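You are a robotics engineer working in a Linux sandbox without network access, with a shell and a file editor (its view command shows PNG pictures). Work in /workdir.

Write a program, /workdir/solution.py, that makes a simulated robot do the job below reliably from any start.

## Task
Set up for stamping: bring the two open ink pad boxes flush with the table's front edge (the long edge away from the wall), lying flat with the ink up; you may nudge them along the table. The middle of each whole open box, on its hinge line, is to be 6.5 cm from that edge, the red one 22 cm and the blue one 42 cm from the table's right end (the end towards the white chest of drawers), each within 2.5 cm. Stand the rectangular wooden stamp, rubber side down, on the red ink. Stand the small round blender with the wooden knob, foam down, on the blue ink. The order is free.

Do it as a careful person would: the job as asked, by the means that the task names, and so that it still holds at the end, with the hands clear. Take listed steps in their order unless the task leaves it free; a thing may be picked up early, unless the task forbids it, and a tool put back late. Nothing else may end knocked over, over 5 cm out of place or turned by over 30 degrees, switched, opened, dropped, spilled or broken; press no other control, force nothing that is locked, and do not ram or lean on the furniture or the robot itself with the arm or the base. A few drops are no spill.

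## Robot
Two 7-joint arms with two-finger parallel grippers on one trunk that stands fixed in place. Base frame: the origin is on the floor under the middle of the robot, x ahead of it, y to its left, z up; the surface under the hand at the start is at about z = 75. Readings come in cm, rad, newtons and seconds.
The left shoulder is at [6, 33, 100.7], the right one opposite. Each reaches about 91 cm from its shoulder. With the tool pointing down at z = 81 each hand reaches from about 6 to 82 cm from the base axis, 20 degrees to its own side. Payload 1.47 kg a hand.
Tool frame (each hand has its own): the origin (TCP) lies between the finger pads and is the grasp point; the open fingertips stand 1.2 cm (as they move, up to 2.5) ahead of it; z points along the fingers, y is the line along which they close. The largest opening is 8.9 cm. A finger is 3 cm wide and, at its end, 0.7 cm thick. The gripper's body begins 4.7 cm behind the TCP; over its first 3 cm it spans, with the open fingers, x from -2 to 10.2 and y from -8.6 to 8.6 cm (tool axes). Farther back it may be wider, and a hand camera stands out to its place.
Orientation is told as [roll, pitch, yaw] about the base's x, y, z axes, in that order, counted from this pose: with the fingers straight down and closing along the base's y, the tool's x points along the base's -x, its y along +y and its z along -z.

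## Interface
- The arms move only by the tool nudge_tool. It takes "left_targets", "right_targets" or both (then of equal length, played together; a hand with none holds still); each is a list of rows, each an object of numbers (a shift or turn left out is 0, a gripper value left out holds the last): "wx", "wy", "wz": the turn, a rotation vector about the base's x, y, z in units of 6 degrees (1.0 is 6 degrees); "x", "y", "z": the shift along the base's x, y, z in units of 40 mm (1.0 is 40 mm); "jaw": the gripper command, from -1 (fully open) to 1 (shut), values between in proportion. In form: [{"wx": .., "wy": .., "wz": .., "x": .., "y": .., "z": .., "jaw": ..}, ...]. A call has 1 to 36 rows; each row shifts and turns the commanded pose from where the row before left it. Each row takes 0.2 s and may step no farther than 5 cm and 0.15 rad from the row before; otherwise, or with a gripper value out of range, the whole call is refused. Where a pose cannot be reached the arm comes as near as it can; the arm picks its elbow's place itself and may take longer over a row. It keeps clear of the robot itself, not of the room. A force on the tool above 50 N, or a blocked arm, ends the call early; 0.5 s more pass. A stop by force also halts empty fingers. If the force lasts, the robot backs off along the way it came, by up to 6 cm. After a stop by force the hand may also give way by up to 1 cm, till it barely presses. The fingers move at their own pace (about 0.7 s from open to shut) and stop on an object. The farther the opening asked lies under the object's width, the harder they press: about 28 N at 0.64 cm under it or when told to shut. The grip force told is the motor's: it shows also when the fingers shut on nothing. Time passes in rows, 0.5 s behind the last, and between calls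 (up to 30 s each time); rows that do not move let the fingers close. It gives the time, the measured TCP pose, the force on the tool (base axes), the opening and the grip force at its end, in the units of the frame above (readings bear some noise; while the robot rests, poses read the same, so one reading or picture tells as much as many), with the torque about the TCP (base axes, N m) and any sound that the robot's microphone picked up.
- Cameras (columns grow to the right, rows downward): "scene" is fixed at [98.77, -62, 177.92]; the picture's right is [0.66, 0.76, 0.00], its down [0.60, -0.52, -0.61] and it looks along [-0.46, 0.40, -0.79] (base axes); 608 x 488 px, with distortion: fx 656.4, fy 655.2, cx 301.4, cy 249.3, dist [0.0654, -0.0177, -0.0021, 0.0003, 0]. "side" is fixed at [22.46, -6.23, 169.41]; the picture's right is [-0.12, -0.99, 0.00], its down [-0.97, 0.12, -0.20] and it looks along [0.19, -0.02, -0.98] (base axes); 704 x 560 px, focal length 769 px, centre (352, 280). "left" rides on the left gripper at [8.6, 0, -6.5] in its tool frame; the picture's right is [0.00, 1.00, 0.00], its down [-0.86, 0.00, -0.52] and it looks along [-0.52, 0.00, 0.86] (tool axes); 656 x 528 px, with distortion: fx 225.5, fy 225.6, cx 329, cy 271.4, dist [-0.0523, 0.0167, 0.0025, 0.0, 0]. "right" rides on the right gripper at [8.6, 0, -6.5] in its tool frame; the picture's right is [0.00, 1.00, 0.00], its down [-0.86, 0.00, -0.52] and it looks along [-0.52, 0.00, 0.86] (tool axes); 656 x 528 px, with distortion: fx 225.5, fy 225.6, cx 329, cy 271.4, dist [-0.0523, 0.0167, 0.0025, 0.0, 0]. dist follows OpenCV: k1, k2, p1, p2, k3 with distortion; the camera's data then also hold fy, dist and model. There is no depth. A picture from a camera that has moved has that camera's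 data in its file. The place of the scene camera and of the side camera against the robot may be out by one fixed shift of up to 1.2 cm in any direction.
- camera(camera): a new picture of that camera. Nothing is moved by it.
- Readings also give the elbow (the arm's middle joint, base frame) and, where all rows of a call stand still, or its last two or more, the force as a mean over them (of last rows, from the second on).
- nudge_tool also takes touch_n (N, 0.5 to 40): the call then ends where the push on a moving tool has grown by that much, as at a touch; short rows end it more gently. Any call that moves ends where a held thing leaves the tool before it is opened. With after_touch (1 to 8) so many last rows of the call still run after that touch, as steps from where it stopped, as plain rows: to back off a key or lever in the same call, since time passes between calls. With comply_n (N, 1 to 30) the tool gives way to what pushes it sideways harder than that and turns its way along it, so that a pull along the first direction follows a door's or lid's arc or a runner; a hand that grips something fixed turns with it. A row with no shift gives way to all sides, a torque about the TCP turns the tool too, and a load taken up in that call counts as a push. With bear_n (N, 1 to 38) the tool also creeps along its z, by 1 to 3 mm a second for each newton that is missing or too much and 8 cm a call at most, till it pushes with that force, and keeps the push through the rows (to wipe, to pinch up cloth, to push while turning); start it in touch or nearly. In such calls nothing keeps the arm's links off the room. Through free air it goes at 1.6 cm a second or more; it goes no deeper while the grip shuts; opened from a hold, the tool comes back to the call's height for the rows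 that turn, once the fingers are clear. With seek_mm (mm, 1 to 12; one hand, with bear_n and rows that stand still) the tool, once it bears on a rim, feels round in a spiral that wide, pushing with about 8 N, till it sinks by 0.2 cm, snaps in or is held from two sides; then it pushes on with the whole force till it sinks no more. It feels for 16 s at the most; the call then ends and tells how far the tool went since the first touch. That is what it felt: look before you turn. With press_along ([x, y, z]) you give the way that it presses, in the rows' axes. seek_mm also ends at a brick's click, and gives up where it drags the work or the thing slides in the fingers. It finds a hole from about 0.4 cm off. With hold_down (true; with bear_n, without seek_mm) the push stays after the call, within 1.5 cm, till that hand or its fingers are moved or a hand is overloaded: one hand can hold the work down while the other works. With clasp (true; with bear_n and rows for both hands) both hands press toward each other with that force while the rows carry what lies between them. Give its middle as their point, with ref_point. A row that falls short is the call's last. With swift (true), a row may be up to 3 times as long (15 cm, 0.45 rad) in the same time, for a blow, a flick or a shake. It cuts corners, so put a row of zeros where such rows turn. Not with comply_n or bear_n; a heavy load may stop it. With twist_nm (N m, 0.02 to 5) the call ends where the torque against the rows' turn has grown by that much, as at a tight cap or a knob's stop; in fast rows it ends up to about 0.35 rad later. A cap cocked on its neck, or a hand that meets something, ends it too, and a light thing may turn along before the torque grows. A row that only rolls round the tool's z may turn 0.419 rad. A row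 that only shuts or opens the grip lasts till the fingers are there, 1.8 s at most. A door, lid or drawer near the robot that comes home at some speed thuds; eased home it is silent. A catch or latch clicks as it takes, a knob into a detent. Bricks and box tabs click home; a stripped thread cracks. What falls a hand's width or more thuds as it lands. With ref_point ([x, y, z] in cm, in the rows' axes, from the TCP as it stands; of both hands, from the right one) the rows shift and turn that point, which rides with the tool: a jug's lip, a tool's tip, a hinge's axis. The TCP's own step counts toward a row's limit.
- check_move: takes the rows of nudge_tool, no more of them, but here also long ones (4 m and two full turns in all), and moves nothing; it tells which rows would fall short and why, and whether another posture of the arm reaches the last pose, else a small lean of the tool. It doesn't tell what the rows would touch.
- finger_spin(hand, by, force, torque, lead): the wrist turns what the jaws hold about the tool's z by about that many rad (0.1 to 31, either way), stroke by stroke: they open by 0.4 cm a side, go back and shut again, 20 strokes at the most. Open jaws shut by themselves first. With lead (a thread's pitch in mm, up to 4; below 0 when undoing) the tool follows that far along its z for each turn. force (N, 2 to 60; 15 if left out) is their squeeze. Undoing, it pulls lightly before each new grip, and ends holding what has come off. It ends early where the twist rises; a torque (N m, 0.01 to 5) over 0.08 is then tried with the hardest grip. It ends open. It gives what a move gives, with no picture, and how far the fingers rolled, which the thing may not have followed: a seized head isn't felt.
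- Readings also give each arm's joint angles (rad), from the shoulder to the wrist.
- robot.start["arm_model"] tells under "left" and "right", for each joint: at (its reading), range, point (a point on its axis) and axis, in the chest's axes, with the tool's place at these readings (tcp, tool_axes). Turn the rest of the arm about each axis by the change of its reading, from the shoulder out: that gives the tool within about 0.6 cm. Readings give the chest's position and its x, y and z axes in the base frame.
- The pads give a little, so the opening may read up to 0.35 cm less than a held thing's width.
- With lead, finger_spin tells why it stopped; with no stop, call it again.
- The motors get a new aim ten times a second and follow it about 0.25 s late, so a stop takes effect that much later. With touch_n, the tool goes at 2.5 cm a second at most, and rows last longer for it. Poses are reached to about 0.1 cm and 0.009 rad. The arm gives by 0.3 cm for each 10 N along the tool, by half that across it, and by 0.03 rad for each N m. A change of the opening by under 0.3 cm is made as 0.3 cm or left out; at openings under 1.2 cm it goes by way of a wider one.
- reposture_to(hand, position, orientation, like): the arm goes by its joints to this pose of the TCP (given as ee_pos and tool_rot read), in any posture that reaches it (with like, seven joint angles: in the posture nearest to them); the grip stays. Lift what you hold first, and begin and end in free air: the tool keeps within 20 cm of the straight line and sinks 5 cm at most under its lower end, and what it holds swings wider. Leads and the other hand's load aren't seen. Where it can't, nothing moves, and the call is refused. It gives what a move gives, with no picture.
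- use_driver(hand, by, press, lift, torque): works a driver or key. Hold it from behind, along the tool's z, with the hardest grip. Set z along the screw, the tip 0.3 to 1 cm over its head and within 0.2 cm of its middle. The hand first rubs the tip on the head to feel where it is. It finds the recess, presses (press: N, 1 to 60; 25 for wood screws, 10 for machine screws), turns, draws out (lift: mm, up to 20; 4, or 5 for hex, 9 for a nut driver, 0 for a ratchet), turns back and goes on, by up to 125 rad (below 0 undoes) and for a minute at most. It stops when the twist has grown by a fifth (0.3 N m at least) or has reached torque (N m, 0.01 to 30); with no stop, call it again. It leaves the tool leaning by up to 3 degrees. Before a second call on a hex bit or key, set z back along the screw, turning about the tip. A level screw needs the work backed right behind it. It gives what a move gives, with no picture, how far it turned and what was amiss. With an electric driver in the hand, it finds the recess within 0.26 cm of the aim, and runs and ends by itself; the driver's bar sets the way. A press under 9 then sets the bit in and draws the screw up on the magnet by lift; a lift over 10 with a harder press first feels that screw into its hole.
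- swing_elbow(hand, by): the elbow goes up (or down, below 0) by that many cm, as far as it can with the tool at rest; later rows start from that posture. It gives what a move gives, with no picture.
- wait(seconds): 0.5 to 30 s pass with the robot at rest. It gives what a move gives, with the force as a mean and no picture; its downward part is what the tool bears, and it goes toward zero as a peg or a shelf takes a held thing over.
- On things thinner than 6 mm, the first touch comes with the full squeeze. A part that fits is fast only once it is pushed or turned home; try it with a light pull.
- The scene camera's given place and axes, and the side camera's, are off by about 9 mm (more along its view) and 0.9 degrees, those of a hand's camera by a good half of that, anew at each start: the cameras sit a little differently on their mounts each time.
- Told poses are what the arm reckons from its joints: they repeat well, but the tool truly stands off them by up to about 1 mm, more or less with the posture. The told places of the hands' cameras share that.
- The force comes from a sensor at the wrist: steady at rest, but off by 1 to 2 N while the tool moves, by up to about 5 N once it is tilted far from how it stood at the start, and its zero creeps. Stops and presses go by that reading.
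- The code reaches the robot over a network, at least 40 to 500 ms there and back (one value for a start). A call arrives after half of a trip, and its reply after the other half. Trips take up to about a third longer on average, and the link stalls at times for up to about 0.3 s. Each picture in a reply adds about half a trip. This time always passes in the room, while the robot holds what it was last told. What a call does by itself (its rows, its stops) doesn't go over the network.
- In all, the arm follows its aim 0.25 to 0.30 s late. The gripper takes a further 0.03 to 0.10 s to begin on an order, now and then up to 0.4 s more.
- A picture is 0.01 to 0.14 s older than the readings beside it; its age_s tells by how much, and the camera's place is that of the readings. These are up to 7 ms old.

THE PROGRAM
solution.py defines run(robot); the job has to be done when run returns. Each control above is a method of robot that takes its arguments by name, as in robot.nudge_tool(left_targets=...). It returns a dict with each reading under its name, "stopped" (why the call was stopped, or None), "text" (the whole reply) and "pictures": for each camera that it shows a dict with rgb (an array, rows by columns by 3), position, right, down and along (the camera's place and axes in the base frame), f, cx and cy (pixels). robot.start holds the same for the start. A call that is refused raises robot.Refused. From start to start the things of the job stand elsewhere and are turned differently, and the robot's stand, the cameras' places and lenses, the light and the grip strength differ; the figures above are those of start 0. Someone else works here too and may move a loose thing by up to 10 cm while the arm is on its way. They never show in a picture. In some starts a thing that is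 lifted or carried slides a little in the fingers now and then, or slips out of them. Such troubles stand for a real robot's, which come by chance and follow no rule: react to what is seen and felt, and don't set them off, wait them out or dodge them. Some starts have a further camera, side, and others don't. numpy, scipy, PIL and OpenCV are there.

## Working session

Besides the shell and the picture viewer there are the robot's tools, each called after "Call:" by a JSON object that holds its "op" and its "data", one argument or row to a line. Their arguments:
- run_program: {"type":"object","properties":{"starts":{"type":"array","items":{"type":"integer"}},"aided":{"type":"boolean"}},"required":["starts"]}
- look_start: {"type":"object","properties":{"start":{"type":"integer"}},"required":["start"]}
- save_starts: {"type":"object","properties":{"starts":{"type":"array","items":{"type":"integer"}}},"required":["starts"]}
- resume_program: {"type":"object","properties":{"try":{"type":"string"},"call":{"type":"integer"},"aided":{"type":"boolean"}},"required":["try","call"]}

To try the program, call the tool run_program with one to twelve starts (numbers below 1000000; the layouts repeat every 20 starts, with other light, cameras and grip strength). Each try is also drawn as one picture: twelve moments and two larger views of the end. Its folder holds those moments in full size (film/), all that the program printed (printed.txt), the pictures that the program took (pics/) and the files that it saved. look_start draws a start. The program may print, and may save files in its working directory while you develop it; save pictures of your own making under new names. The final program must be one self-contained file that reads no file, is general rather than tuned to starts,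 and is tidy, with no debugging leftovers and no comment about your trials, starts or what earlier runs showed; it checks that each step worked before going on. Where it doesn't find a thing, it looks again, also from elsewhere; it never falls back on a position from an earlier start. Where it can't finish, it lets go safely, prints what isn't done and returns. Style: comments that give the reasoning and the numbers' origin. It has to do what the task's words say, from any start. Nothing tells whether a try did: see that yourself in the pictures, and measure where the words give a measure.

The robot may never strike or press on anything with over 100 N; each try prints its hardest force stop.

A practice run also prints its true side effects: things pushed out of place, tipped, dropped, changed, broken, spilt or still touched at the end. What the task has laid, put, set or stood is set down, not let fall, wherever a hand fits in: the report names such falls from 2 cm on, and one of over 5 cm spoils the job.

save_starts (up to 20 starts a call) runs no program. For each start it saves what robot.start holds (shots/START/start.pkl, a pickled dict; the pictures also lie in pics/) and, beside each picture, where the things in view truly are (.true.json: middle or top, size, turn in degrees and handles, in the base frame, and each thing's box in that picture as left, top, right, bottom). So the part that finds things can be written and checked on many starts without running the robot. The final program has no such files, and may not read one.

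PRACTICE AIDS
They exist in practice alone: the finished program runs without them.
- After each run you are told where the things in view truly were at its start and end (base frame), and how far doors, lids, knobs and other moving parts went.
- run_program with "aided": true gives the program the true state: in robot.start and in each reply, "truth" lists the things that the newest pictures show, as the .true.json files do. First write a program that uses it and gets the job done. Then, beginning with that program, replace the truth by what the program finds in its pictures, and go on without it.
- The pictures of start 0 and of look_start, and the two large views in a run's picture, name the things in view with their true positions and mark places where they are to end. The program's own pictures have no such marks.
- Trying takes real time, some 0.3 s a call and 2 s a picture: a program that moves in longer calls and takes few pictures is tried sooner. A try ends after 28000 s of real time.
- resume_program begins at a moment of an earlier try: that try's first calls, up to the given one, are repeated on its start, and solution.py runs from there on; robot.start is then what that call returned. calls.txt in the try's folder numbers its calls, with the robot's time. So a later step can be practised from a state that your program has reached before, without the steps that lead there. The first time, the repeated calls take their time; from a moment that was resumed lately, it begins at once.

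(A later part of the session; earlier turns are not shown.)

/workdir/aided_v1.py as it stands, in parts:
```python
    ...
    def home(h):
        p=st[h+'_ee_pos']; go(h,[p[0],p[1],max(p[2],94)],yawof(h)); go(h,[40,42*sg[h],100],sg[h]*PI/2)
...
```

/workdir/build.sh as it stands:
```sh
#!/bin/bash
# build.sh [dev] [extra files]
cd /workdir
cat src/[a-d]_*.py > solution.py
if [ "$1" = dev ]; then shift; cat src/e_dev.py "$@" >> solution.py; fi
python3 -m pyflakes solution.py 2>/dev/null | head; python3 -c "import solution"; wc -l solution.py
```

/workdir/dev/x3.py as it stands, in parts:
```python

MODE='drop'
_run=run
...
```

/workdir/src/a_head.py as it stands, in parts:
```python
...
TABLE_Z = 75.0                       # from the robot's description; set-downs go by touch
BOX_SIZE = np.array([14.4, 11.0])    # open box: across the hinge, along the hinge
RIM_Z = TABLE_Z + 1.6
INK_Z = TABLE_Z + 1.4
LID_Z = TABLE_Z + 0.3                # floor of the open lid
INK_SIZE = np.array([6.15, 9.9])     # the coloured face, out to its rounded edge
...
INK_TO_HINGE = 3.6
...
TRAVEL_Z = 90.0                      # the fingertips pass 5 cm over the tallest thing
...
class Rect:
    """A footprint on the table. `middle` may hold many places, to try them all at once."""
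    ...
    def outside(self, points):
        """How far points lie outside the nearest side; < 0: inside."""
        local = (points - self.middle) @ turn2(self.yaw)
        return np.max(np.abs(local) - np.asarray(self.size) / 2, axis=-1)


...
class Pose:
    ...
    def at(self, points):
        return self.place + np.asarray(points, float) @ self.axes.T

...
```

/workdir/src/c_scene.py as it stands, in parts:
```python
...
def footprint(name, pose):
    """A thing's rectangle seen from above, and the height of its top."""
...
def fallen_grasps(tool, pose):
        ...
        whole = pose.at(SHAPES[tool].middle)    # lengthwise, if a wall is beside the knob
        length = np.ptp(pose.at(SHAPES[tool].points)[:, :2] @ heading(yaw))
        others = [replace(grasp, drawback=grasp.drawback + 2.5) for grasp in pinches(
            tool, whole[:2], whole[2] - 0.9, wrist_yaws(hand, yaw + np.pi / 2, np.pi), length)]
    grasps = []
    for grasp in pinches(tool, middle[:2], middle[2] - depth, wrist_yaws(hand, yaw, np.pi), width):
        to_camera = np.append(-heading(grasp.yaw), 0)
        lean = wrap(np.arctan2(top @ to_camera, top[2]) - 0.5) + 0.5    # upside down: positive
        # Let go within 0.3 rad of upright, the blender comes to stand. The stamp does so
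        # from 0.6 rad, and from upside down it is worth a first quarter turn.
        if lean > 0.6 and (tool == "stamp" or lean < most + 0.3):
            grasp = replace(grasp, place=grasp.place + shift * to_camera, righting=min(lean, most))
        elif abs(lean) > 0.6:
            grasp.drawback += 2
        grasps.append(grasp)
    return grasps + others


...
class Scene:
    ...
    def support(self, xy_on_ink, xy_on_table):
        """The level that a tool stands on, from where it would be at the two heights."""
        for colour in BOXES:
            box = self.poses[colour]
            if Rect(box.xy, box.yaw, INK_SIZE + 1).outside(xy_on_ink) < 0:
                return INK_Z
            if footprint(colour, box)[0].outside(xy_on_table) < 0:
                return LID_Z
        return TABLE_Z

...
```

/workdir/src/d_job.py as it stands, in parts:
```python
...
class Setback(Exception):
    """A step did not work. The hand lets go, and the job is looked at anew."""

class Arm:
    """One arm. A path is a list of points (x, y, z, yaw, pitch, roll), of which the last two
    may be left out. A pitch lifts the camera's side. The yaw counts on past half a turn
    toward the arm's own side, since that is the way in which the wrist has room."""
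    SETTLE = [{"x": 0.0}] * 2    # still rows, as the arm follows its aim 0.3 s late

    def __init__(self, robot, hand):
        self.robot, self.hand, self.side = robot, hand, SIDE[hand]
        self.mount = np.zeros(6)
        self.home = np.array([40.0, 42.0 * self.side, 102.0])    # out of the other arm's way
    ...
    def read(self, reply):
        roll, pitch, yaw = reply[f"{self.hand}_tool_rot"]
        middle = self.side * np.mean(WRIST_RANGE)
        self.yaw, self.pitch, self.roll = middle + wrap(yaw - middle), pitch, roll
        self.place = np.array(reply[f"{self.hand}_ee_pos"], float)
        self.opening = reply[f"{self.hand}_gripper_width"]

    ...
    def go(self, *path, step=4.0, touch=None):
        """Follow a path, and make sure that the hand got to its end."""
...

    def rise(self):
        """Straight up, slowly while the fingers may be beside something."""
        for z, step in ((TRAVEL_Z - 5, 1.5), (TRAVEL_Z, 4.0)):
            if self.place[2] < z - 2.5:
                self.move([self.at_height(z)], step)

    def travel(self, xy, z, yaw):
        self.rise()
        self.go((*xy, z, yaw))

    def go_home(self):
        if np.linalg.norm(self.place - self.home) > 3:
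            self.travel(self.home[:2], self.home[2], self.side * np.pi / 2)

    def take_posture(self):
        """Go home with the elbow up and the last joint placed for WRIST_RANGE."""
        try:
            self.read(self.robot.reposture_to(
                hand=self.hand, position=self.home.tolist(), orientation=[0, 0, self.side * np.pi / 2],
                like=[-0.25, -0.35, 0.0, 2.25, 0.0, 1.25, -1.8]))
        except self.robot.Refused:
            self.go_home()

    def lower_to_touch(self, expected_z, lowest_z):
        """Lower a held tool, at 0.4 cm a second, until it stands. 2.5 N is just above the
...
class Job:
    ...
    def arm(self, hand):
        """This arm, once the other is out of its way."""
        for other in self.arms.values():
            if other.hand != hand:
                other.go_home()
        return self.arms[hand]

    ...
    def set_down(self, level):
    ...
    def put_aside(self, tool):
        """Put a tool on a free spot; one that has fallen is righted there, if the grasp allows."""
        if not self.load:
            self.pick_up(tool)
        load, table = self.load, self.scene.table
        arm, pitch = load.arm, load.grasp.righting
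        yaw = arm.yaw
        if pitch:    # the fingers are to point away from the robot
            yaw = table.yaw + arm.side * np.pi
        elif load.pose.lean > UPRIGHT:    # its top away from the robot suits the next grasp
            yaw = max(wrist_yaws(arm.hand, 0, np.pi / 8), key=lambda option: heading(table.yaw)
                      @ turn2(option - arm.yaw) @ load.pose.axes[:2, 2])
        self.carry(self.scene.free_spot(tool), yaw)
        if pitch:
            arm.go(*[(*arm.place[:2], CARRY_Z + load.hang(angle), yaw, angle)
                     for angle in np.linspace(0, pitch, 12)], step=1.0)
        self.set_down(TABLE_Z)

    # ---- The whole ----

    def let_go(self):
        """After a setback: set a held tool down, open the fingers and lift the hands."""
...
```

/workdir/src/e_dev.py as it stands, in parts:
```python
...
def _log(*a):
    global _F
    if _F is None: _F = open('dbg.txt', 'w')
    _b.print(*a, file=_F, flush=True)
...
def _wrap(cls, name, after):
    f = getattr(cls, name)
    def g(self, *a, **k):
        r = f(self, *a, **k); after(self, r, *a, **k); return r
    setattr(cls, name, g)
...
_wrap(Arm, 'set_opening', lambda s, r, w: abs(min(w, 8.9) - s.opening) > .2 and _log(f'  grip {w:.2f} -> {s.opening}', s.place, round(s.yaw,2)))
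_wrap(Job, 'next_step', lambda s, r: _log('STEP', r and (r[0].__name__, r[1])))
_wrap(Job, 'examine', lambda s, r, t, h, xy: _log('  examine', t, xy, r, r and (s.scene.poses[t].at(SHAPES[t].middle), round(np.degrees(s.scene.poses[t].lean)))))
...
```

Call:
{"op": "run_program", "data": {
  "starts": [1,22,23,24],
  "aided": true
}}

```text
start 1: the program crashed; ended at 469 s after 271 calls; force stops 0; side effects: none; picture: runs/010_start1/film.png
truly, at the start (base frame, cm): ink pad middle [57.1, -1.2, 75.8], turned -90.0 degrees; right end of the table top [50.0, -10.0, 75.0], turned -90.0 degrees; ink pad middle [55.0, -16.8, 75.8], turned -90.0 degrees; wooden block stamp middle [52.3, -36.5, 76.2], turned 34.0 degrees; ink red top [51.4, -16.8, 76.4], turned -90.0 degrees; foam ink blender middle [45.6, 16.0, 78.0], turned 66.0 degrees; ink blue top [53.5, -1.2, 76.4], turned -90.0 degrees; white gift tag middle [71.0, -23.5, 75.0], turned -90.0 degrees; cream gift tag middle [71.0, -14.5, 75.0], turned -90.0 degrees
truly, at the end (base frame, cm): ink pad middle [44.0, -1.1, 75.8], turned -90.0 degrees; right end of the table top [50.0, -10.0, 75.0], turned -90.0 degrees; ink pad middle [44.0, -21.1, 75.8], turned -90.0 degrees; wooden block stamp middle [45.9, -35.4, 76.2], turned 45.0 degrees; ink red top [40.4, -21.1, 76.4], turned -90.0 degrees; foam ink blender middle [51.5, 13.0, 78.0], turned -15.0 degrees; ink blue top [40.4, -1.1, 76.4], turned -90.0 degrees; tea-stained ribbon middle [64.9, 45.0, 75.1], its own corners [[64.5, 82.4, 75.2], [64.5, 7.8, 75.0], [65.8, 7.8, 75.2], [65.8, 82.3, 75.3]], 100% lying open; punched card dot middle [67.5, -32.5, 75.0], turned -90.0 degrees; punched card dot middle [70.4, -30.8, 75.0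], turned 30.0 degrees
m elsewhere: the left hand can't reach [ 40.  42. 102.].
Looking from elsewhere: the left hand can't reach [ 40.  42. 102.].
Looking from elsewhere: the left hand can't reach [ 40.  42. 102.].
Trying again: the blender is nowhere to be seen.
Trying again: the left hand can't reach [ 40.  42. 102.].
Looking from elsewhere: the left hand can't reach [ 40.  42. 102.].
Looking from elsewhere: the left hand can't reach [ 40.  42. 102.].
Looking from elsewhere: the left hand can't reach [ 40.  42. 102.].
Looking from elsewhere: the left hand can't reach [ 40.  42. 102.].
Looking from elsewhere: the left hand can't reach [ 40.  42. 102.].
Looking from elsewhere: the left hand can't reach [ 40.  42. 102.].
Looking from elsewhere: the left hand can't reach [ 40.  42. 102.].
Looking from elsewhere: the left hand can't reach [ 46. -34.  88.].
Looking from elsewhere: the left hand can't reach [57.  1. 94.].
Looking from elsewhere: the left hand can't reach [52. 10. 88.].
Looking from elsewhere: the left hand can't reach [66. 12. 88.].
Trying again: the stamp is nowhere to be seen.
Looking from elsewhere: the left hand can't reach [ 40.  42. 102.].
Looking from elsewhere: the left hand can't reach [ 40.  42. 102.].
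Looking from elsewhere: the left hand can't reach [ 40.  42. 102.].
Looking from elsewhere: the left hand can't reach [ 40.  42. 102.].
Looking from elsewhere: the left hand can't reach [51. 11. 88.].
Looking from elsewhere: the left hand can't reach [57.  1. 94.].
Looking from elsewhere: the left hand can't reach [65. 12. 88.].
Trying again: the stamp is nowhere to be seen.
Trying again: the left hand can't reach [ 40.  42. 102.].
Traceback (most recent call last):
  File "solution.py", line 1588, in run
    for arm in job.arms.values(): arm.go_home()
                                  ~~~~~~~~~~~^^
  File "solution.py", line 1096, in go_home
    self.travel(self.home[:2], self.home[2], self.side * np.pi / 2)
    ~~~~~~~~~~~^^^^^^^^^^^^^^^^^^^^^^^^^^^^^^^^^^^^^^^^^^^^^^^^^^^^
  File "solution.py", line 1092, in travel
    self.go((*xy, z, yaw))
    ~~~~~~~^^^^^^^^^^^^^^^
  File "solution.py", line 1082, in go
    raise Setback(f"the {self.hand} hand can't reach {np.round(end[:3])}")
<run_path>.Setback: the left hand can't reach [ 40.  42. 102.]

start 22: the program ran to its end; ended at 428 s after 223 calls; force stops 0; side effects: none; picture: runs/010_start22/film.png
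truly, at the start (base frame, cm): ink pad middle [59.3, 0.0, 75.8], turned -90.0 degrees; right end of the table top [55.0, -10.0, 75.0], turned -90.0 degrees; ink pad middle [60.0, -15.0, 75.8], turned -90.0 degrees; wooden block stamp middle [63.1, -25.1, 76.2], turned 80.0 degrees; ink red top [56.4, -15.0, 76.4], turned -90.0 degrees; foam ink blender middle [45.4, 20.1, 78.0], turned -43.0 degrees; ink blue top [55.7, 0.0, 76.4], turned -90.0 degrees; bone folder middle [79.0, 2.5, 75.3], turned -6.0 degrees; kraft gift tag middle [76.0, -5.5, 75.0], turned -90.0 degrees
truly, at the end (base frame, cm): ink pad middle [49.1, -1.0, 75.8], turned -90.0 degrees; right end of the table top [55.0, -10.0, 75.0], turned -90.0 degrees; ink pad middle [49.1, -20.9, 75.8], turned -90.0 degrees; wooden block stamp middle [45.5, -20.5, 77.6], turned 90.0 degrees; ink red top [45.5, -21.0, 76.4], turned -90.0 degrees; foam ink blender middle [45.4, -1.1, 79.4], turned 80.0 degrees; ink blue top [45.5, -1.0, 76.4], turned -90.0 degrees; tea-stained ribbon middle [69.9, 45.0, 75.1], its own corners [[69.5, 82.4, 75.2], [69.5, 7.8, 75.0], [70.8, 7.8, 75.2], [70.8, 82.3, 75.3]], 100% lying open; punched card dot middle [73.8, -38.4, 75.0], turned 70.0 degrees; punched card dot middle [74.8, -35.0, 75.0], turned -50.0 degrees
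TIP stamp drop back [56.8, -20.0, 77.0] 18
TIP blender drop hinge [57.2, -2.1, 76.6] 101
undone []{'stamp': 2, 'blender': 3}

start 23: the program ran to its end; ended at 412 s after 221 calls; force stops 0; side effects: none; picture: runs/010_start23/film.png
truly, at the start (base frame, cm): ink pad middle [58.7, 5.8, 75.8], turned -90.0 degrees; right end of the table top [55.0, -5.0, 75.0], turned -90.0 degrees; ink pad middle [60.8, -13.3, 75.8], turned -90.0 degrees; wooden block stamp middle [55.5, -35.6, 76.2], turned -106.0 degrees; ink red top [57.2, -13.3, 76.4], turned -90.0 degrees; foam ink blender middle [53.5, 18.4, 78.0], turned 4.0 degrees; ink blue top [55.1, 5.8, 76.4], turned -90.0 degrees; bone folder middle [79.0, 7.5, 75.3], turned -6.0 degrees; kraft gift tag middle [76.0, -0.5, 75.0], turned -90.0 degrees
truly, at the end (base frame, cm): ink pad middle [49.1, 4.4, 75.8], turned -91.0 degrees; right end of the table top [55.0, -5.0, 75.0], turned -90.0 degrees; ink pad middle [49.0, -15.8, 75.8], turned -91.0 degrees; wooden block stamp middle [45.5, -15.7, 77.6], turned -91.0 degrees; ink red top [45.4, -15.7, 76.4], turned -91.0 degrees; foam ink blender middle [45.5, 4.5, 79.4], turned 105.0 degrees; ink blue top [45.5, 4.4, 76.4], turned -91.0 degrees; tea-stained ribbon middle [69.9, 50.0, 75.1], its own corners [[69.5, 87.4, 75.2], [69.5, 12.8, 75.0], [70.8, 12.8, 75.2], [70.8, 87.3, 75.3]], 100% lying open; punched card dot middle [70.0, -29.0, 75.0], turned 110.0 degrees; punched card dot middle [71.2, -31.2, 75.0], turned -10.0 degrees; punched card dot middle [72.5, -27.5, 75.0], turned -90.0 degrees
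TIP stamp drop rim [47.3, -22.3, 77.4] 28
TIP blender drop hinge [56.9, 2.9, 76.6] 101
undone []{'stamp': 2, 'blender': 3}

start 24: the program ran to its end; ended at 437 s after 207 calls; force stops 0; side effects: none; picture: runs/010_start24/film.png
truly, at the start (base frame, cm): ink pad middle [67.8, -0.9, 75.8], turned -90.0 degrees; right end of the table top [60.0, -10.0, 75.0], turned -90.0 degrees; ink pad middle [65.4, -19.9, 75.8], turned -90.0 degrees; wooden block stamp middle [60.7, -31.9, 76.2], turned 17.0 degrees; ink red top [61.8, -19.9, 76.4], turned -90.0 degrees; foam ink blender middle [55.3, 13.8, 78.0], turned 177.0 degrees; ink blue top [64.2, -0.9, 76.4], turned -90.0 degrees
truly, at the end (base frame, cm): ink pad middle [54.2, -1.2, 75.8], turned -90.0 degrees; right end of the table top [60.0, -10.0, 75.0], turned -90.0 degrees; ink pad middle [54.3, -21.1, 75.8], turned -90.0 degrees; wooden block stamp middle [50.8, -21.3, 77.6], turned -90.0 degrees; ink red top [50.7, -21.1, 76.4], turned -90.0 degrees; foam ink blender middle [50.7, -1.1, 79.4], turned 89.0 degrees; ink blue top [50.6, -1.2, 76.4], turned -90.0 degrees; tea-stained ribbon middle [74.9, 45.0, 75.1], its own corners [[74.5, 82.4, 75.2], [74.5, 7.8, 75.0], [75.8, 7.8, 75.2], [75.8, 82.3, 75.3]], 100% lying open
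Trying again: the blue box has moved.
TIP stamp drop rim [51.6, -26.5, 77.8] 0
TIP blender drop rim [52.0, 9.0, 76.4] 96
Trying again: the right hand  13 (right hand): the force on the tool changed by as much as was asked
undone []{'blender': 2, 'stamp': 2}
```

```bash
cd /workdir && grep -n -A22 'TIP blender' runs/010_start1/dbg.txt | cut -c1-200 | head -60; grep -n -A40 'TIP blender' runs/010_start24/dbg.txt | cut -c1-180 | head -60
```

```text
38:>> TIP blender drop rim [41.0, 10.0, 76.4] 96
39-STEP ('search', 'blender')
40-  view 27 z94 blue[40.34 -1.18 76.4 ]/1 red[ 40.25 -21.11  76.4 ]/-0 doubt blender stamp
41-  examine blender [40.92 10.57] True (array([40.87,  9.9 , 76.38]), 100)
42-STEP ('search', 'stamp')
43-  view 31 z94 blender[41.02  6.98 76.93]/167/lean100 blue[40.38 -1.15 76.4 ]/0 red[ 40.3  -21.16  76.4 ]/0 doubt stamp
44-  examine stamp [ 51.39 -22.7 ] True (array([ 50.44, -22.42,  77.  ]), 11)
45-STEP ('put_aside', 'stamp')
46-  view 35 z91 red[ 40.29 -21.22  76.4 ]/-0 stamp[ 50.52 -22.21  75.85]/-3/lean11 
47-  view 36 z82 stamp[ 50.52 -22.21  75.85]/-3/lean11 
48-  view 37 z79 stamp[ 50.53 -22.21  75.85]/-4/lean11 
49-  grip 5.00 -> 6.05 [ 50.46 -22.42  78.57] -1.62
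50-  stop right [ 45.9  -35.39  78.17] 6.05 stopped in row 15 (right hand): the force on the tool changed by as much as
51-  view 38 z90 red[ 40.36 -21.17  76.4 ]/-0 doubt stamp
52-STEP ('search', 'stamp')
53-  view 39 z94 blue[40.38 -1.16 76.4 ]/0 red[ 40.36 -21.16  76.4 ]/-0 doubt stamp
54-  examine stamp [ 46.48 -35.11] True (array([ 46.03, -35.48,  76.17]), 0)
55-STEP ('put_aside', 'blender')
56-  view 43 z91 blender[40.93  6.9  76.93]/165/lean100 
57-  view 44 z82 blender[40.93  6.9  76.93]/165/lean100 
58-  view 45 z78 blender[40.81  6.97 76.93]/164/lean100 
59-  grip 1.55 -> 2.35 [40.82 11.85 77.74] 1.59
60-  stop left [49.37 17.08 77.67] 2.35 stopped in row 19 (left hand): the force on the tool changed by as much as 
44:>> TIP blender drop rim [52.0, 9.0, 76.4] 96
45-STEP ('search', 'blender')
46-  view 30 z94 blue[50.62 -1.17 76.4 ]/-0 red[ 50.63 -21.    76.4 ]/-0 doubt stamp blender
47-  examine blender [52.21  9.65] True (array([52.04,  8.98, 76.44]), 99)
48-STEP ('search', 'stamp')
49-  view 34 z94 blue[50.61 -1.18 76.4 ]/0 doubt stamp red
50-  examine stamp [ 51.96 -26.68] True (array([ 51.65, -26.49,  76.47]), 0)
51-STEP ('search', 'red')
52-  view 38 z94 blender[52.09  5.96 76.89]/-177/lean99 blue[50.63 -1.17 76.4 ]/-0 red[ 50.63 -21.09  76.4 ]/0 stamp[ 51.59 -26.52  76.4 ]/157 
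53-STEP ('put_aside', 'blender')
54-  view 39 z91 blender[52.01  5.96 76.89]/-177/lean99 blue[50.57 -1.17 76.4 ]/0 red[ 50.55 -21.16  76.4 ]/-0 
55-  view 40 z82 blender[52.12  5.89 76.89]/-178/lean99 blue[50.63 -1.24 76.4 ]/-0 
56-  view 41 z78 blender[52.    5.74 76.89]/-179/lean99 
57-  grip 1.55 -> 2.36 [52.12 10.79 77.71] 4.71
58-  stop left [61.15 12.94 80.33] 2.36 stopped in row 19 (left hand): the force on the tool changed by as much as 
59-  view 42 z90 doubt blender
60-STEP ('search', 'blender')
61-  view 43 z94 blue[50.64 -1.17 76.4 ]/-0 red[ 50.66 -20.93  76.4 ]/-0 doubt blender
62-  examine blender [61.21 13.27] True (array([61.55, 13.16, 78.05]), 0)
63-STEP ('stand_on_ink', 'stamp')
64-  view 47 z91 blue[50.61 -1.12 76.4 ]/-0 stamp[ 51.04 -26.19  75.3 ]/157 doubt red
65-  view 48 z81 stamp[ 50.73 -26.05  75.3 ]/155 doubt red
66-  stop right [ 50.79 -26.11  78.56] 5.8 stopped in row 13 (right hand): the force on the tool changed by as much as
67->> Trying again: the right hand stopped in row 13 (right hand): the force on the tool changed by as much as was asked.
68-STEP ('search', 'stamp')
69-  view 49 z94 blue[50.59 -1.15 76.4 ]/-0 doubt red stamp
70-  examine stamp [ 51.17 -26.36] True (array([ 51.73, -26.4 ,  76.47]), 0)
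71-STEP ('search', 'red')
72-  view 53 z94 blue[50.61 -1.15 76.4 ]/0 stamp[ 51.43 -26.89  75.  ]/157 doubt red
73-  view 54 z94 red[ 50.73 -21.05  76.4 ]/0 stamp[ 51.84 -27.25  75.  ]/157 
74-STEP ('stand_on_ink', 'stamp')
75-  view 55 z91 blue[50.62 -1.16 76.4 ]/-0 stamp[ 51.63 -26.41  76.4 ]/157 doubt red
76-  view 56 z82 stamp[ 51.51 -26.35  76.4 ]/157 doubt red
77-  view 57 z79 stamp[ 51.45 -26.36  76.4 ]/157 doubt red
78-  grip 2.40 -> 3.2 [ 51.47 -26.36  79.34] -3.55
79-  view 58 z81 doubt red
80-  stop right [ 50.82 -21.04  79.15] 3.2 stopped in row 26 (right hand): the force on the tool changed by as much as
81-  view 59 z90 blue[50.59 -1.18 76.4 ]/-0 red[ 50.7  -21.04  76.4 ]/0 stamp[ 50.82 -21.2   76.4 ]/90 
82-STEP ('stand_on_ink', 'blender')
83-  view 60 z91 blender[61.49 13.15 75.  ]/0 
84-  view 61 z85 blender[61.47 13.18 75.  ]/0 
```

View /workdir/runs/010_start1/film.png

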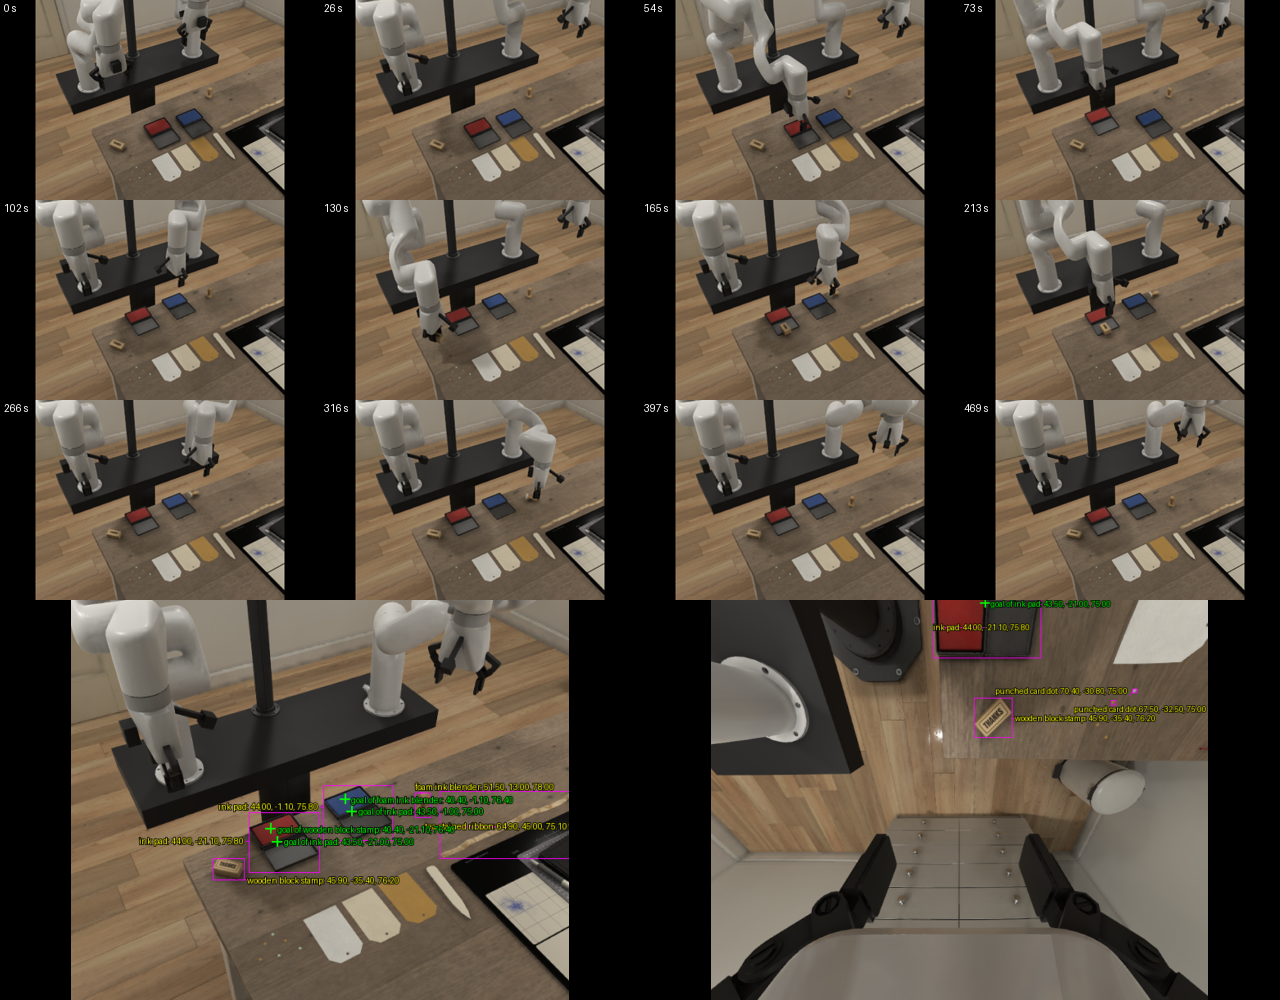

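```bash
cd /workdir && sed -n 60,72p runs/010_start1/dbg.txt | cut -c1-200; ls runs/010_start1; awk '{t=$0} NR>165 && NR<200 {print substr($0,1,170)}' runs/010_start1/calls.txt
```

```text
  stop left [49.37 17.08 77.67] 2.35 stopped in row 19 (left hand): the force on the tool changed by as much as 
  view 46 z90 doubt blender
STEP ('search', 'blender')
  view 47 z94 blue[40.37 -1.15 76.4 ]/0 red[ 40.34 -21.1   76.4 ]/-0 doubt blender
  examine blender [48.63 16.15] True (array([48.07, 15.65, 76.44]), 98)
STEP ('put_aside', 'blender')
  view 51 z91 blender[46.01 13.44 76.88]/165/lean98 blue[40.38 -1.23 76.4 ]/0 
  view 52 z82 blender[46.01 13.44 76.88]/165/lean98 
  view 53 z78 blender[45.9  13.32 76.88]/164/lean98 
  grip 1.55 -> 2.35 [49.4  17.01 77.82] 3.97
  stop left [50.89 12.77 80.34] 2.35 stopped in row 19 (left hand): the force on the tool changed by as much as 
  view 54 z90 doubt blender
STEP ('search', 'blender')
calls.txt
dbg.txt
film
film.png
pics
printed.txt
solution.py
views.pkl
166 335.6 s nudge_tool
167 337.3 s nudge_tool
168 339.2 s nudge_tool
169 340.7 s nudge_tool
170 342.4 s nudge_tool
171 342.5 s camera
172 346.3 s nudge_tool
173 346.4 s camera
174 349.4 s nudge_tool
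175 350.3 s nudge_tool
176 351.2 s nudge_tool
177 352.1 s nudge_tool
178 357.2 s nudge_tool
179 357.3 s camera
180 361.2 s nudge_tool
181 361.3 s camera
182 363.4 s nudge_tool
183 364.3 s nudge_tool
184 365.2 s nudge_tool
185 366.2 s nudge_tool
186 368.8 s nudge_tool
187 369.0 s camera
188 371.2 s nudge_tool
189 371.4 s camera
190 373.8 s nudge_tool
191 374.7 s nudge_tool
192 375.6 s nudge_tool
193 376.5 s nudge_tool
194 377.4 s nudge_tool
195 378.3 s nudge_tool
196 379.1 s nudge_tool
197 380.0 s nudge_tool
198 382.7 s nudge_tool
199 382.9 s camera
```

```bash
cd /workdir && python3 - <<'E'
import re
def sub(f,a,b,n=1):
    s=open(f).read(); assert s.count(a)>=1,(f,a); assert n is None or s.count(a)==n,(f,a,s.count(a)); open(f,'w').write(s.replace(a,b))
d='src/d_job.py'; c='src/c_scene.py'
sub(d,'''class Arm:
    """One arm.''','''class OutOfReach(Setback):
    """The hand fell short of a pose without touching anything."""


class Arm:
    """One arm.''')
sub(d,'''        raise Setback(f"the {self.hand} hand can't reach''','''        raise OutOfReach(f"the {self.hand} hand can't reach''')
sub(d,'''    def rise(self):
        """Straight up, slowly while the fingers may be beside something."""
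        for z, step in ((TRAVEL_Z - 5, 1.5), (TRAVEL_Z, 4.0)):''','''    def rise(self, height=TRAVEL_Z):
        """Straight up, slowly while the fingers may be beside something."""
        for z, step in ((TRAVEL_Z - 5, 1.5), (height, 4.0)):''')
sub(d,'''        self.rise()
        self.go((*xy, z, yaw))
''','''        self.rise()
        try:
            self.go((*xy, z, yaw))
        except OutOfReach:    # the arm picks its own elbow, and can drift into a cramped posture
            self.take_posture()
            self.go((*xy, z, yaw))
''')
sub(d,'''        try:
            self.read(self.robot.reposture_to(
                hand=self.hand, position=self.home.tolist(), orientation=[0, 0, self.side * np.pi / 2],
                like=[-0.25, -0.35, 0.0, 2.25, 0.0, 1.25, -1.8]))
        except self.robot.Refused:
            self.go_home()
''','''        self.rise(self.home[2])    # on this way the hand may sink by 5 cm
        with suppress(self.robot.Refused):
            self.read(self.robot.reposture_to(
                hand=self.hand, position=self.home.tolist(), orientation=[0, 0, self.side * np.pi / 2],
                like=[-0.25, -0.35, 0.0, 2.25, 0.0, 1.25, -1.8]))
''')
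sub(d,'''        self.set_down(TABLE_Z)

    # ---- The whole''','''        self.set_down(TABLE_Z)
        if pitch:    # which has swung the elbow out of its usual place
            arm.take_posture()

    # ---- The whole''')
sub(c,'''            if Rect(box.xy, box.yaw, INK_SIZE + 1).outside(xy_on_ink) < 0:
                return INK_Z
            if footprint(colour, box)[0].outside(xy_on_table) < 0:
                return LID_Z
''','''            lid = Rect(box.at((2 * INK_TO_HINGE, 0, 0))[:2], box.yaw, BOX_SIZE / (2, 1))
            if Rect(box.xy, box.yaw, INK_SIZE).outside(xy_on_ink) < 0:
                return INK_Z
            # A tool's middle is 1.5 cm from its side, so nearer a wall it must be on top of it.
            if lid.outside(xy_on_table) < -1.2:
                return LID_Z
            if footprint(colour, box)[0].outside(xy_on_table) < 0.8:
                return RIM_Z
''')
sub(c,'''        # Let go within 0.3 rad of upright, the blender comes to stand. The stamp does so
        # from 0.6 rad, and from upside down it is worth a first quarter turn.
        if lean > 0.6 and (tool == "stamp" or lean < most + 0.3):''','''        # Let go within 0.38 rad of upright, the blender comes to stand. The stamp does so
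        # from 0.6 rad, and from upside down it is worth a first quarter turn.
        if lean > 0.6 and (tool == "stamp" or lean < most + 0.38):''')
sub('src/e_dev.py',"_wrap(Job, 'next_step',","_wrap(Arm, 'read', lambda s, r, reply: setattr(s, 'q', (np.array(reply.get(s.hand+'_joint angles')), np.array(reply.get(s.hand+'_elbow')))))\n_tp = Arm.take_posture\ndef _take_posture(s):\n    _log('  posture', s.hand, s.place, *s.q); _tp(s); _log('   ->', s.place, *s.q)\nArm.take_posture = _take_posture\n_wrap(Job, 'next_step',")
E
sed -i "s/^MODE='drop'/MODE='mix'/" dev/x3.py && ./build.sh dev dev/x3.py
```

```text
1607 solution.py
```

Call:
{"op": "run_program", "data": {
  "starts": [1,25,26,27,28,29],
  "aided": true
}}

```text
start 1: the program ran to its end; ended at 506 s after 242 calls; force stops 0; side effects: none; picture: runs/011_start1/film.png
truly, at the start (base frame, cm): ink pad middle [57.1, -1.2, 75.8], turned -90.0 degrees; right end of the table top [50.0, -10.0, 75.0], turned -90.0 degrees; ink pad middle [55.0, -16.8, 75.8], turned -90.0 degrees; wooden block stamp middle [52.3, -36.5, 76.2], turned 34.0 degrees; ink red top [51.4, -16.8, 76.4], turned -90.0 degrees; foam ink blender middle [45.6, 16.0, 78.0], turned 66.0 degrees; ink blue top [53.5, -1.2, 76.4], turned -90.0 degrees; white gift tag middle [71.0, -23.5, 75.0], turned -90.0 degrees; cream gift tag middle [71.0, -14.5, 75.0], turned -90.0 degrees
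truly, at the end (base frame, cm): ink pad middle [44.0, -1.3, 75.8], turned -90.0 degrees; right end of the table top [50.0, -10.0, 75.0], turned -90.0 degrees; ink pad middle [43.9, -21.1, 75.8], turned -90.0 degrees; wooden block stamp middle [40.3, -20.9, 77.6], turned -90.0 degrees; ink red top [40.3, -21.1, 76.4], turned -90.0 degrees; foam ink blender middle [40.6, -1.4, 79.4], turned 146.0 degrees; ink blue top [40.4, -1.3, 76.4], turned -90.0 degrees; tea-stained ribbon middle [64.9, 45.0, 75.1], its own corners [[64.5, 82.4, 75.2], [64.5, 7.8, 75.0], [65.8, 7.8, 75.2], [65.8, 82.3, 75.3]], 100% lying open; punched card dot middle [67.5, -32.5, 75.0], turned -90.0 degrees; punched card dot middle [70.4, -30.8, 75.0], turned 30.0 degrees; white gift tag middle [71.0, -23.5, 75.0], turned -90.0 degrees
TIP stamp tilt lid [47.8, -20.2, 77.0] 90
fail blender the left hand  8 (left hand): the held thing left the tool
Trying again: the right hand  5 (right hand): the held thing left the tool.
Trying again: the blender is not where it was.
undone []{'stamp': 4, 'blender': 3}

start 25: the program ran to its end; ended at 1283 s after 639 calls; force stops 0; side effects: stamp tipped; picture: runs/011_start25/film.png
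truly, at the start (base frame, cm): ink pad middle [59.7, 7.9, 75.8], turned -90.0 degrees; right end of the table top [55.0, -5.0, 75.0], turned -90.0 degrees; ink pad middle [60.2, -12.5, 75.8], turned -90.0 degrees; wooden block stamp middle [55.0, -27.3, 76.2], turned 89.0 degrees; ink red top [56.6, -12.5, 76.4], turned -90.0 degrees; foam ink blender middle [54.5, 17.3, 78.0], turned -159.0 degrees; ink blue top [56.1, 7.9, 76.4], turned -90.0 degrees; white gift tag middle [76.0, -18.5, 75.0], turned -90.0 degrees; cream gift tag middle [76.0, -9.5, 75.0], turned -90.0 degrees
truly, at the end (base frame, cm): ink pad middle [49.0, 3.8, 75.8], turned -90.0 degrees; right end of the table top [55.0, -5.0, 75.0], turned -90.0 degrees; ink pad middle [49.0, -16.0, 75.8], turned -90.0 degrees; wooden block stamp middle [45.1, -15.9, 78.0], turned 92.0 degrees; ink red top [45.4, -16.0, 76.4], turned -90.0 degrees; foam ink blender middle [45.3, 3.9, 79.4], turned -122.0 degrees; ink blue top [45.4, 3.8, 76.4], turned -90.0 degrees; tea-stained ribbon middle [69.9, 50.0, 75.1], its own corners [[69.5, 87.4, 75.2], [69.5, 12.8, 75.0], [70.8, 12.8, 75.2], [70.8, 87.3, 75.3]], 100% lying open; punched card dot middle [70.0, -29.0, 75.0], turned 110.0 degrees; punched card dot middle [71.2, -31.2, 75.0], turned -10.0 degrees; punched card dot middle [73.8, -33.4, 75.0], turned 70.0 degrees; punched card dot middle [72.5, -27.5, 75.0], turned -90.0 degrees
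TIP stamp tilt ink [45.1, -15.9, 78.0] 90
TIP blender drop rim [48.0, 13.9, 76.4] 96
Trying again: the stamp is not where it was.
Looking from elsewhere: the right hand can't reach [70. 18. 88.].
Trying again: the stamp is not where it was.
Looking from elsewhere: the right hand can't reach [70. 18. 88.].
Trying again: the stamp is not where it was.
Looking from elsewhere: the right hand can't reach [70. 16. 88.].
Trying again: the stamp is not where it was.
Looking from elsewhere: the right hand can't reach [70. 16. 88.].
Trying again: the stamp is not where it was.
Looking from elsewhere: the right hand can't reach [70. 16. 88.].
Trying again: the stamp is not where it was.
Looking from elsewhere: the right hand can't reach [70. 18. 88.].
Trying again: the stamp is not where it was.
Looking from elsewhere: the right hand can't reach [70. 17. 88.].
Trying again: the stamp is not where it was.
Looking from elsewhere: the right hand can't reach [70. 16. 88.].
Trying again: the stamp is not where it was.
Looking from elsewhere: the right hand can't reach [70. 17. 88.].
Trying again: the stamp is not where it was.
Looking from elsewhere: the right hand can't reach [70. 17. 88.].
Trying again: the stamp is not where it was.
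Looking from elsewhere: the right hand can't reach [70. 18. 88.].
Trying again: the stamp is not where it was.
undone ['the stamp is not standing on the red ink']{'stamp': 12, 'blender': 2}

start 26: the program ran to its end; ended at 741 s after 392 calls; force stops 0; side effects: none; picture: runs/011_start26/film.png
truly, at the start (base frame, cm): ink pad middle [61.1, -2.3, 75.8], turned -90.0 degrees; right end of the table top [55.0, -10.0, 75.0], turned -90.0 degrees; ink pad middle [60.6, -20.2, 75.8], turned -90.0 degrees; wooden block stamp middle [60.9, -33.6, 76.2], turned -16.0 degrees; ink red top [57.0, -20.2, 76.4], turned -90.0 degrees; foam ink blender middle [56.3, 13.5, 78.0], turned 13.0 degrees; ink blue top [57.5, -2.3, 76.4], turned -90.0 degrees; white gift tag middle [76.0, -23.5, 75.0], turned -90.0 degrees; cream gift tag middle [76.0, -14.5, 75.0], turned -90.0 degrees; kraft gift tag middle [76.0, -5.5, 75.0], turned -90.0 degrees
truly, at the end (base frame, cm): ink pad middle [48.6, -1.3, 75.8], turned -91.0 degrees; right end of the table top [55.0, -10.0, 75.0], turned -90.0 degrees; ink pad middle [49.0, -20.9, 75.8], turned -90.0 degrees; wooden block stamp middle [53.9, -36.4, 76.2], turned 90.0 degrees; ink red top [45.4, -20.9, 76.4], turned -90.0 degrees; foam ink blender middle [44.9, -1.2, 79.4], turned -118.0 degrees; ink blue top [45.0, -1.2, 76.4], turned -91.0 degrees; tea-stained ribbon middle [69.9, 45.0, 75.1], its own corners [[69.4, 82.4, 75.2], [69.5, 7.8, 75.0], [70.8, 7.8, 75.2], [70.8, 82.4, 75.3]], 100% lying open; punched card dot middle [72.5, -32.5, 75.0], turned -90.0 degrees
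TIP stamp tilt rim [48.2, -31.0, 76.2] 180
TIP blender drop back [52.0, -7.7, 76.6] 102
Looking from elsewhere: the right hand can't reach [70. 12. 88.].
Looking from elsewhere: the left hand can't reach [ 54. -34.  88.].
Trying again: the stamp is nowhere to be seen.
Looking from elsewhere: the right hand can't reach [70. 12. 88.].
Trying again: the stamp is nowhere to be seen.
Trying again: the left hand  17 (left hand): the force on the tool changed by as much as was asked.
Trying again: the left hand  17 (left hand): the force on the tool changed by as much as was asked.
Trying again: the left hand  18 (left hand): the force on the tool changed by as much as was asked.
Trying again: the left hand  16 (left hand): the force on the tool changed by as much as was asked.
undone ['the stamp is not standing on the red ink']{'stamp': 14, 'blender': 7}

start 27: the program ran to its end; ended at 557 s after 252 calls; force stops 0; side effects: none; picture: runs/011_start27/film.png
truly, at the start (base frame, cm): ink pad middle [53.3, 2.5, 75.8], turned -90.0 degrees; right end of the table top [50.0, -5.0, 75.0], turned -90.0 degrees; ink pad middle [53.4, -13.3, 75.8], turned -90.0 degrees; wooden block stamp middle [55.1, -25.2, 76.2], turned 24.0 degrees; ink red top [49.8, -13.3, 76.4], turned -90.0 degrees; foam ink blender middle [61.5, 19.0, 78.0], turned -2.0 degrees; ink blue top [49.7, 2.5, 76.4], turned -90.0 degrees; bone folder middle [74.0, 7.5, 75.3], turned -6.0 degrees; kraft gift tag middle [71.0, -0.5, 75.0], turned -90.0 degrees; cream gift tag middle [71.0, -9.5, 75.0], turned -90.0 degrees
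truly, at the end (base frame, cm): ink pad middle [44.1, 4.1, 75.8], turned -91.0 degrees; right end of the table top [50.0, -5.0, 75.0], turned -90.0 degrees; ink pad middle [43.9, -15.9, 75.8], turned -90.0 degrees; wooden block stamp middle [40.3, -15.7, 77.6], turned -90.0 degrees; ink red top [40.3, -15.9, 76.4], turned -90.0 degrees; foam ink blender middle [40.4, 4.2, 79.4], turned -83.0 degrees; ink blue top [40.5, 4.1, 76.4], turned -91.0 degrees; tea-stained ribbon middle [64.9, 50.0, 75.1], its own corners [[64.5, 87.4, 75.2], [64.5, 12.8, 75.0], [65.8, 12.8, 75.2], [65.8, 87.3, 75.3]], 100% lying open; punched card dot middle [65.0, -29.0, 75.0], turned 110.0 degrees; punched card dot middle [66.2, -31.2, 75.0], turned -10.0 degrees; punched card dot middle [68.8, -33.4, 75.0], turned 70.0 degrees; punched card dot middle [67.5, -27.5, 75.0], turned -90.0 degrees; punched card dot middle [69.8, -30.0, 75.0], turned -50.0 degrees; punched card dot middle [70.4, -25.8, 75.0], turned 30.0 degrees
TIP stamp tilt rim [42.7, -22.7, 77.4] 25
TIP blender drop rim [41.3, 16.1, 76.4] 96
Looking from elsewhere: the right hand can't reach [65. 19. 88.].
Looking from elsewhere: the left hand can't reach [ 45. -29.  88.].
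Trying again: the stamp is nowhere to be seen.
undone []{'stamp': 8, 'blender': 2}

start 28: the program ran to its end; ended at 1149 s after 668 calls; force stops 0; side effects: stamp tipped; picture: runs/011_start28/film.png
truly, at the start (base frame, cm): ink pad middle [59.7, -0.5, 75.8], turned -90.0 degrees; right end of the table top [55.0, -10.0, 75.0], turned -90.0 degrees; ink pad middle [62.3, -18.9, 75.8], turned -90.0 degrees; wooden block stamp middle [63.1, -32.3, 76.2], turned -157.0 degrees; ink red top [58.7, -18.9, 76.4], turned -90.0 degrees; foam ink blender middle [47.2, 13.5, 78.0], turned -41.0 degrees; ink blue top [56.1, -0.5, 76.4], turned -90.0 degrees; bone folder middle [79.0, 2.5, 75.3], turned -6.0 degrees; kraft gift tag middle [76.0, -5.5, 75.0], turned -90.0 degrees; white gift tag middle [76.0, -23.5, 75.0], turned -90.0 degrees
truly, at the end (base frame, cm): ink pad middle [48.9, -1.0, 75.8], turned -90.0 degrees; right end of the table top [55.0, -10.0, 75.0], turned -90.0 degrees; ink pad middle [49.1, -20.2, 75.8], turned -91.0 degrees; wooden block stamp middle [45.7, -27.6, 77.6], turned 119.0 degrees; ink red top [45.5, -20.1, 76.4], turned -91.0 degrees; foam ink blender middle [45.2, -1.0, 79.4], turned 19.0 degrees; ink blue top [45.3, -1.0, 76.4], turned -90.0 degrees; tea-stained ribbon middle [69.9, 45.0, 75.1], its own corners [[69.5, 82.4, 75.2], [69.5, 7.8, 75.0], [70.8, 7.8, 75.2], [70.8, 82.3, 75.3]], 100% lying open; punched card dot middle [70.0, -34.0, 75.0], turned 110.0 degrees; punched card dot middle [71.2, -36.2, 75.0], turned -10.0 degrees; punched card dot middle [72.5, -32.5, 75.0], turned -90.0 degrees; punched card dot middle [74.8, -35.0, 75.0], turned -50.0 degrees
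Trying again: the blue box has moved.
TIP stamp tilt rim [46.2, -28.2, 77.6] 98
TIP blender drop back [61.7, -0.9, 76.4] 96
Trying again: the fingers closed to 6.4 cm on the stamp.
Trying again: the fingers closed to 6.3 cm on the stamp.
Trying again: the fingers closed to 6.3 cm on the stamp.
Trying again: the fingers closed to 6.3 cm on the stamp.
Trying again: the fingers closed to 6.3 cm on the stamp.
Trying again: the fingers closed to 6.3 cm on the stamp.
Trying again: the stamp is not where it was.
Trying again: the stamp is not where it was.
Trying again: the stamp is not where it was.
Trying again: the stamp is not where it was.
Trying again: the stamp is not where it was.
Trying again: the stamp is not where it was.
undone ['the stamp is not standing on the red ink']{'stamp': 12, 'blender': 2}

start 29: the program ran to its end; ended at 303 s after 149 calls; force stops 0; side effects: none; picture: runs/011_start29/film.png
truly, at the start (base frame, cm): ink pad middle [60.2, 12.2, 75.8], turned -90.0 degrees; right end of the table top [55.0, -5.0, 75.0], turned -90.0 degrees; ink pad middle [56.5, -14.2, 75.8], turned -90.0 degrees; wooden block stamp middle [60.3, -26.1, 76.2], turned -46.0 degrees; ink red top [52.9, -14.2, 76.4], turned -90.0 degrees; foam ink blender middle [46.6, 21.2, 78.0], turned 167.0 degrees; ink blue top [56.6, 12.2, 76.4], turned -90.0 degrees; bone folder middle [79.0, 7.5, 75.3], turned -6.0 degrees; kraft gift tag middle [76.0, -0.5, 75.0], turned -90.0 degrees
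truly, at the end (base frame, cm): ink pad middle [49.2, 4.0, 75.8], turned -90.0 degrees; right end of the table top [55.0, -5.0, 75.0], turned -90.0 degrees; ink pad middle [49.2, -16.0, 75.8], turned -90.0 degrees; wooden block stamp middle [45.3, -15.6, 77.6], turned -90.0 degrees; ink red top [45.6, -16.0, 76.4], turned -90.0 degrees; foam ink blender middle [45.6, 4.0, 79.4], turned -151.0 degrees; ink blue top [45.6, 4.0, 76.4], turned -90.0 degrees; tea-stained ribbon middle [69.9, 50.0, 75.1], its own corners [[69.5, 87.4, 75.2], [69.5, 12.8, 75.0], [70.8, 12.8, 75.2], [70.8, 87.3, 75.3]], 100% lying open; punched card dot middle [70.0, -29.0, 75.0], turned 110.0 degrees; punched card dot middle [71.2, -31.2, 75.0], turned -10.0 degrees; punched card dot middle [73.8, -33.4, 75.0], turned 70.0 degrees; punched card dot middle [72.5, -27.5, 75.0], turned -90.0 degrees
TIP stamp tilt rim [50.8, -24.5, 76.5] 13
TIP blender drop rim [48.3, 9.2, 79.6] 0
undone []{'stamp': 1, 'blender': 1}
```

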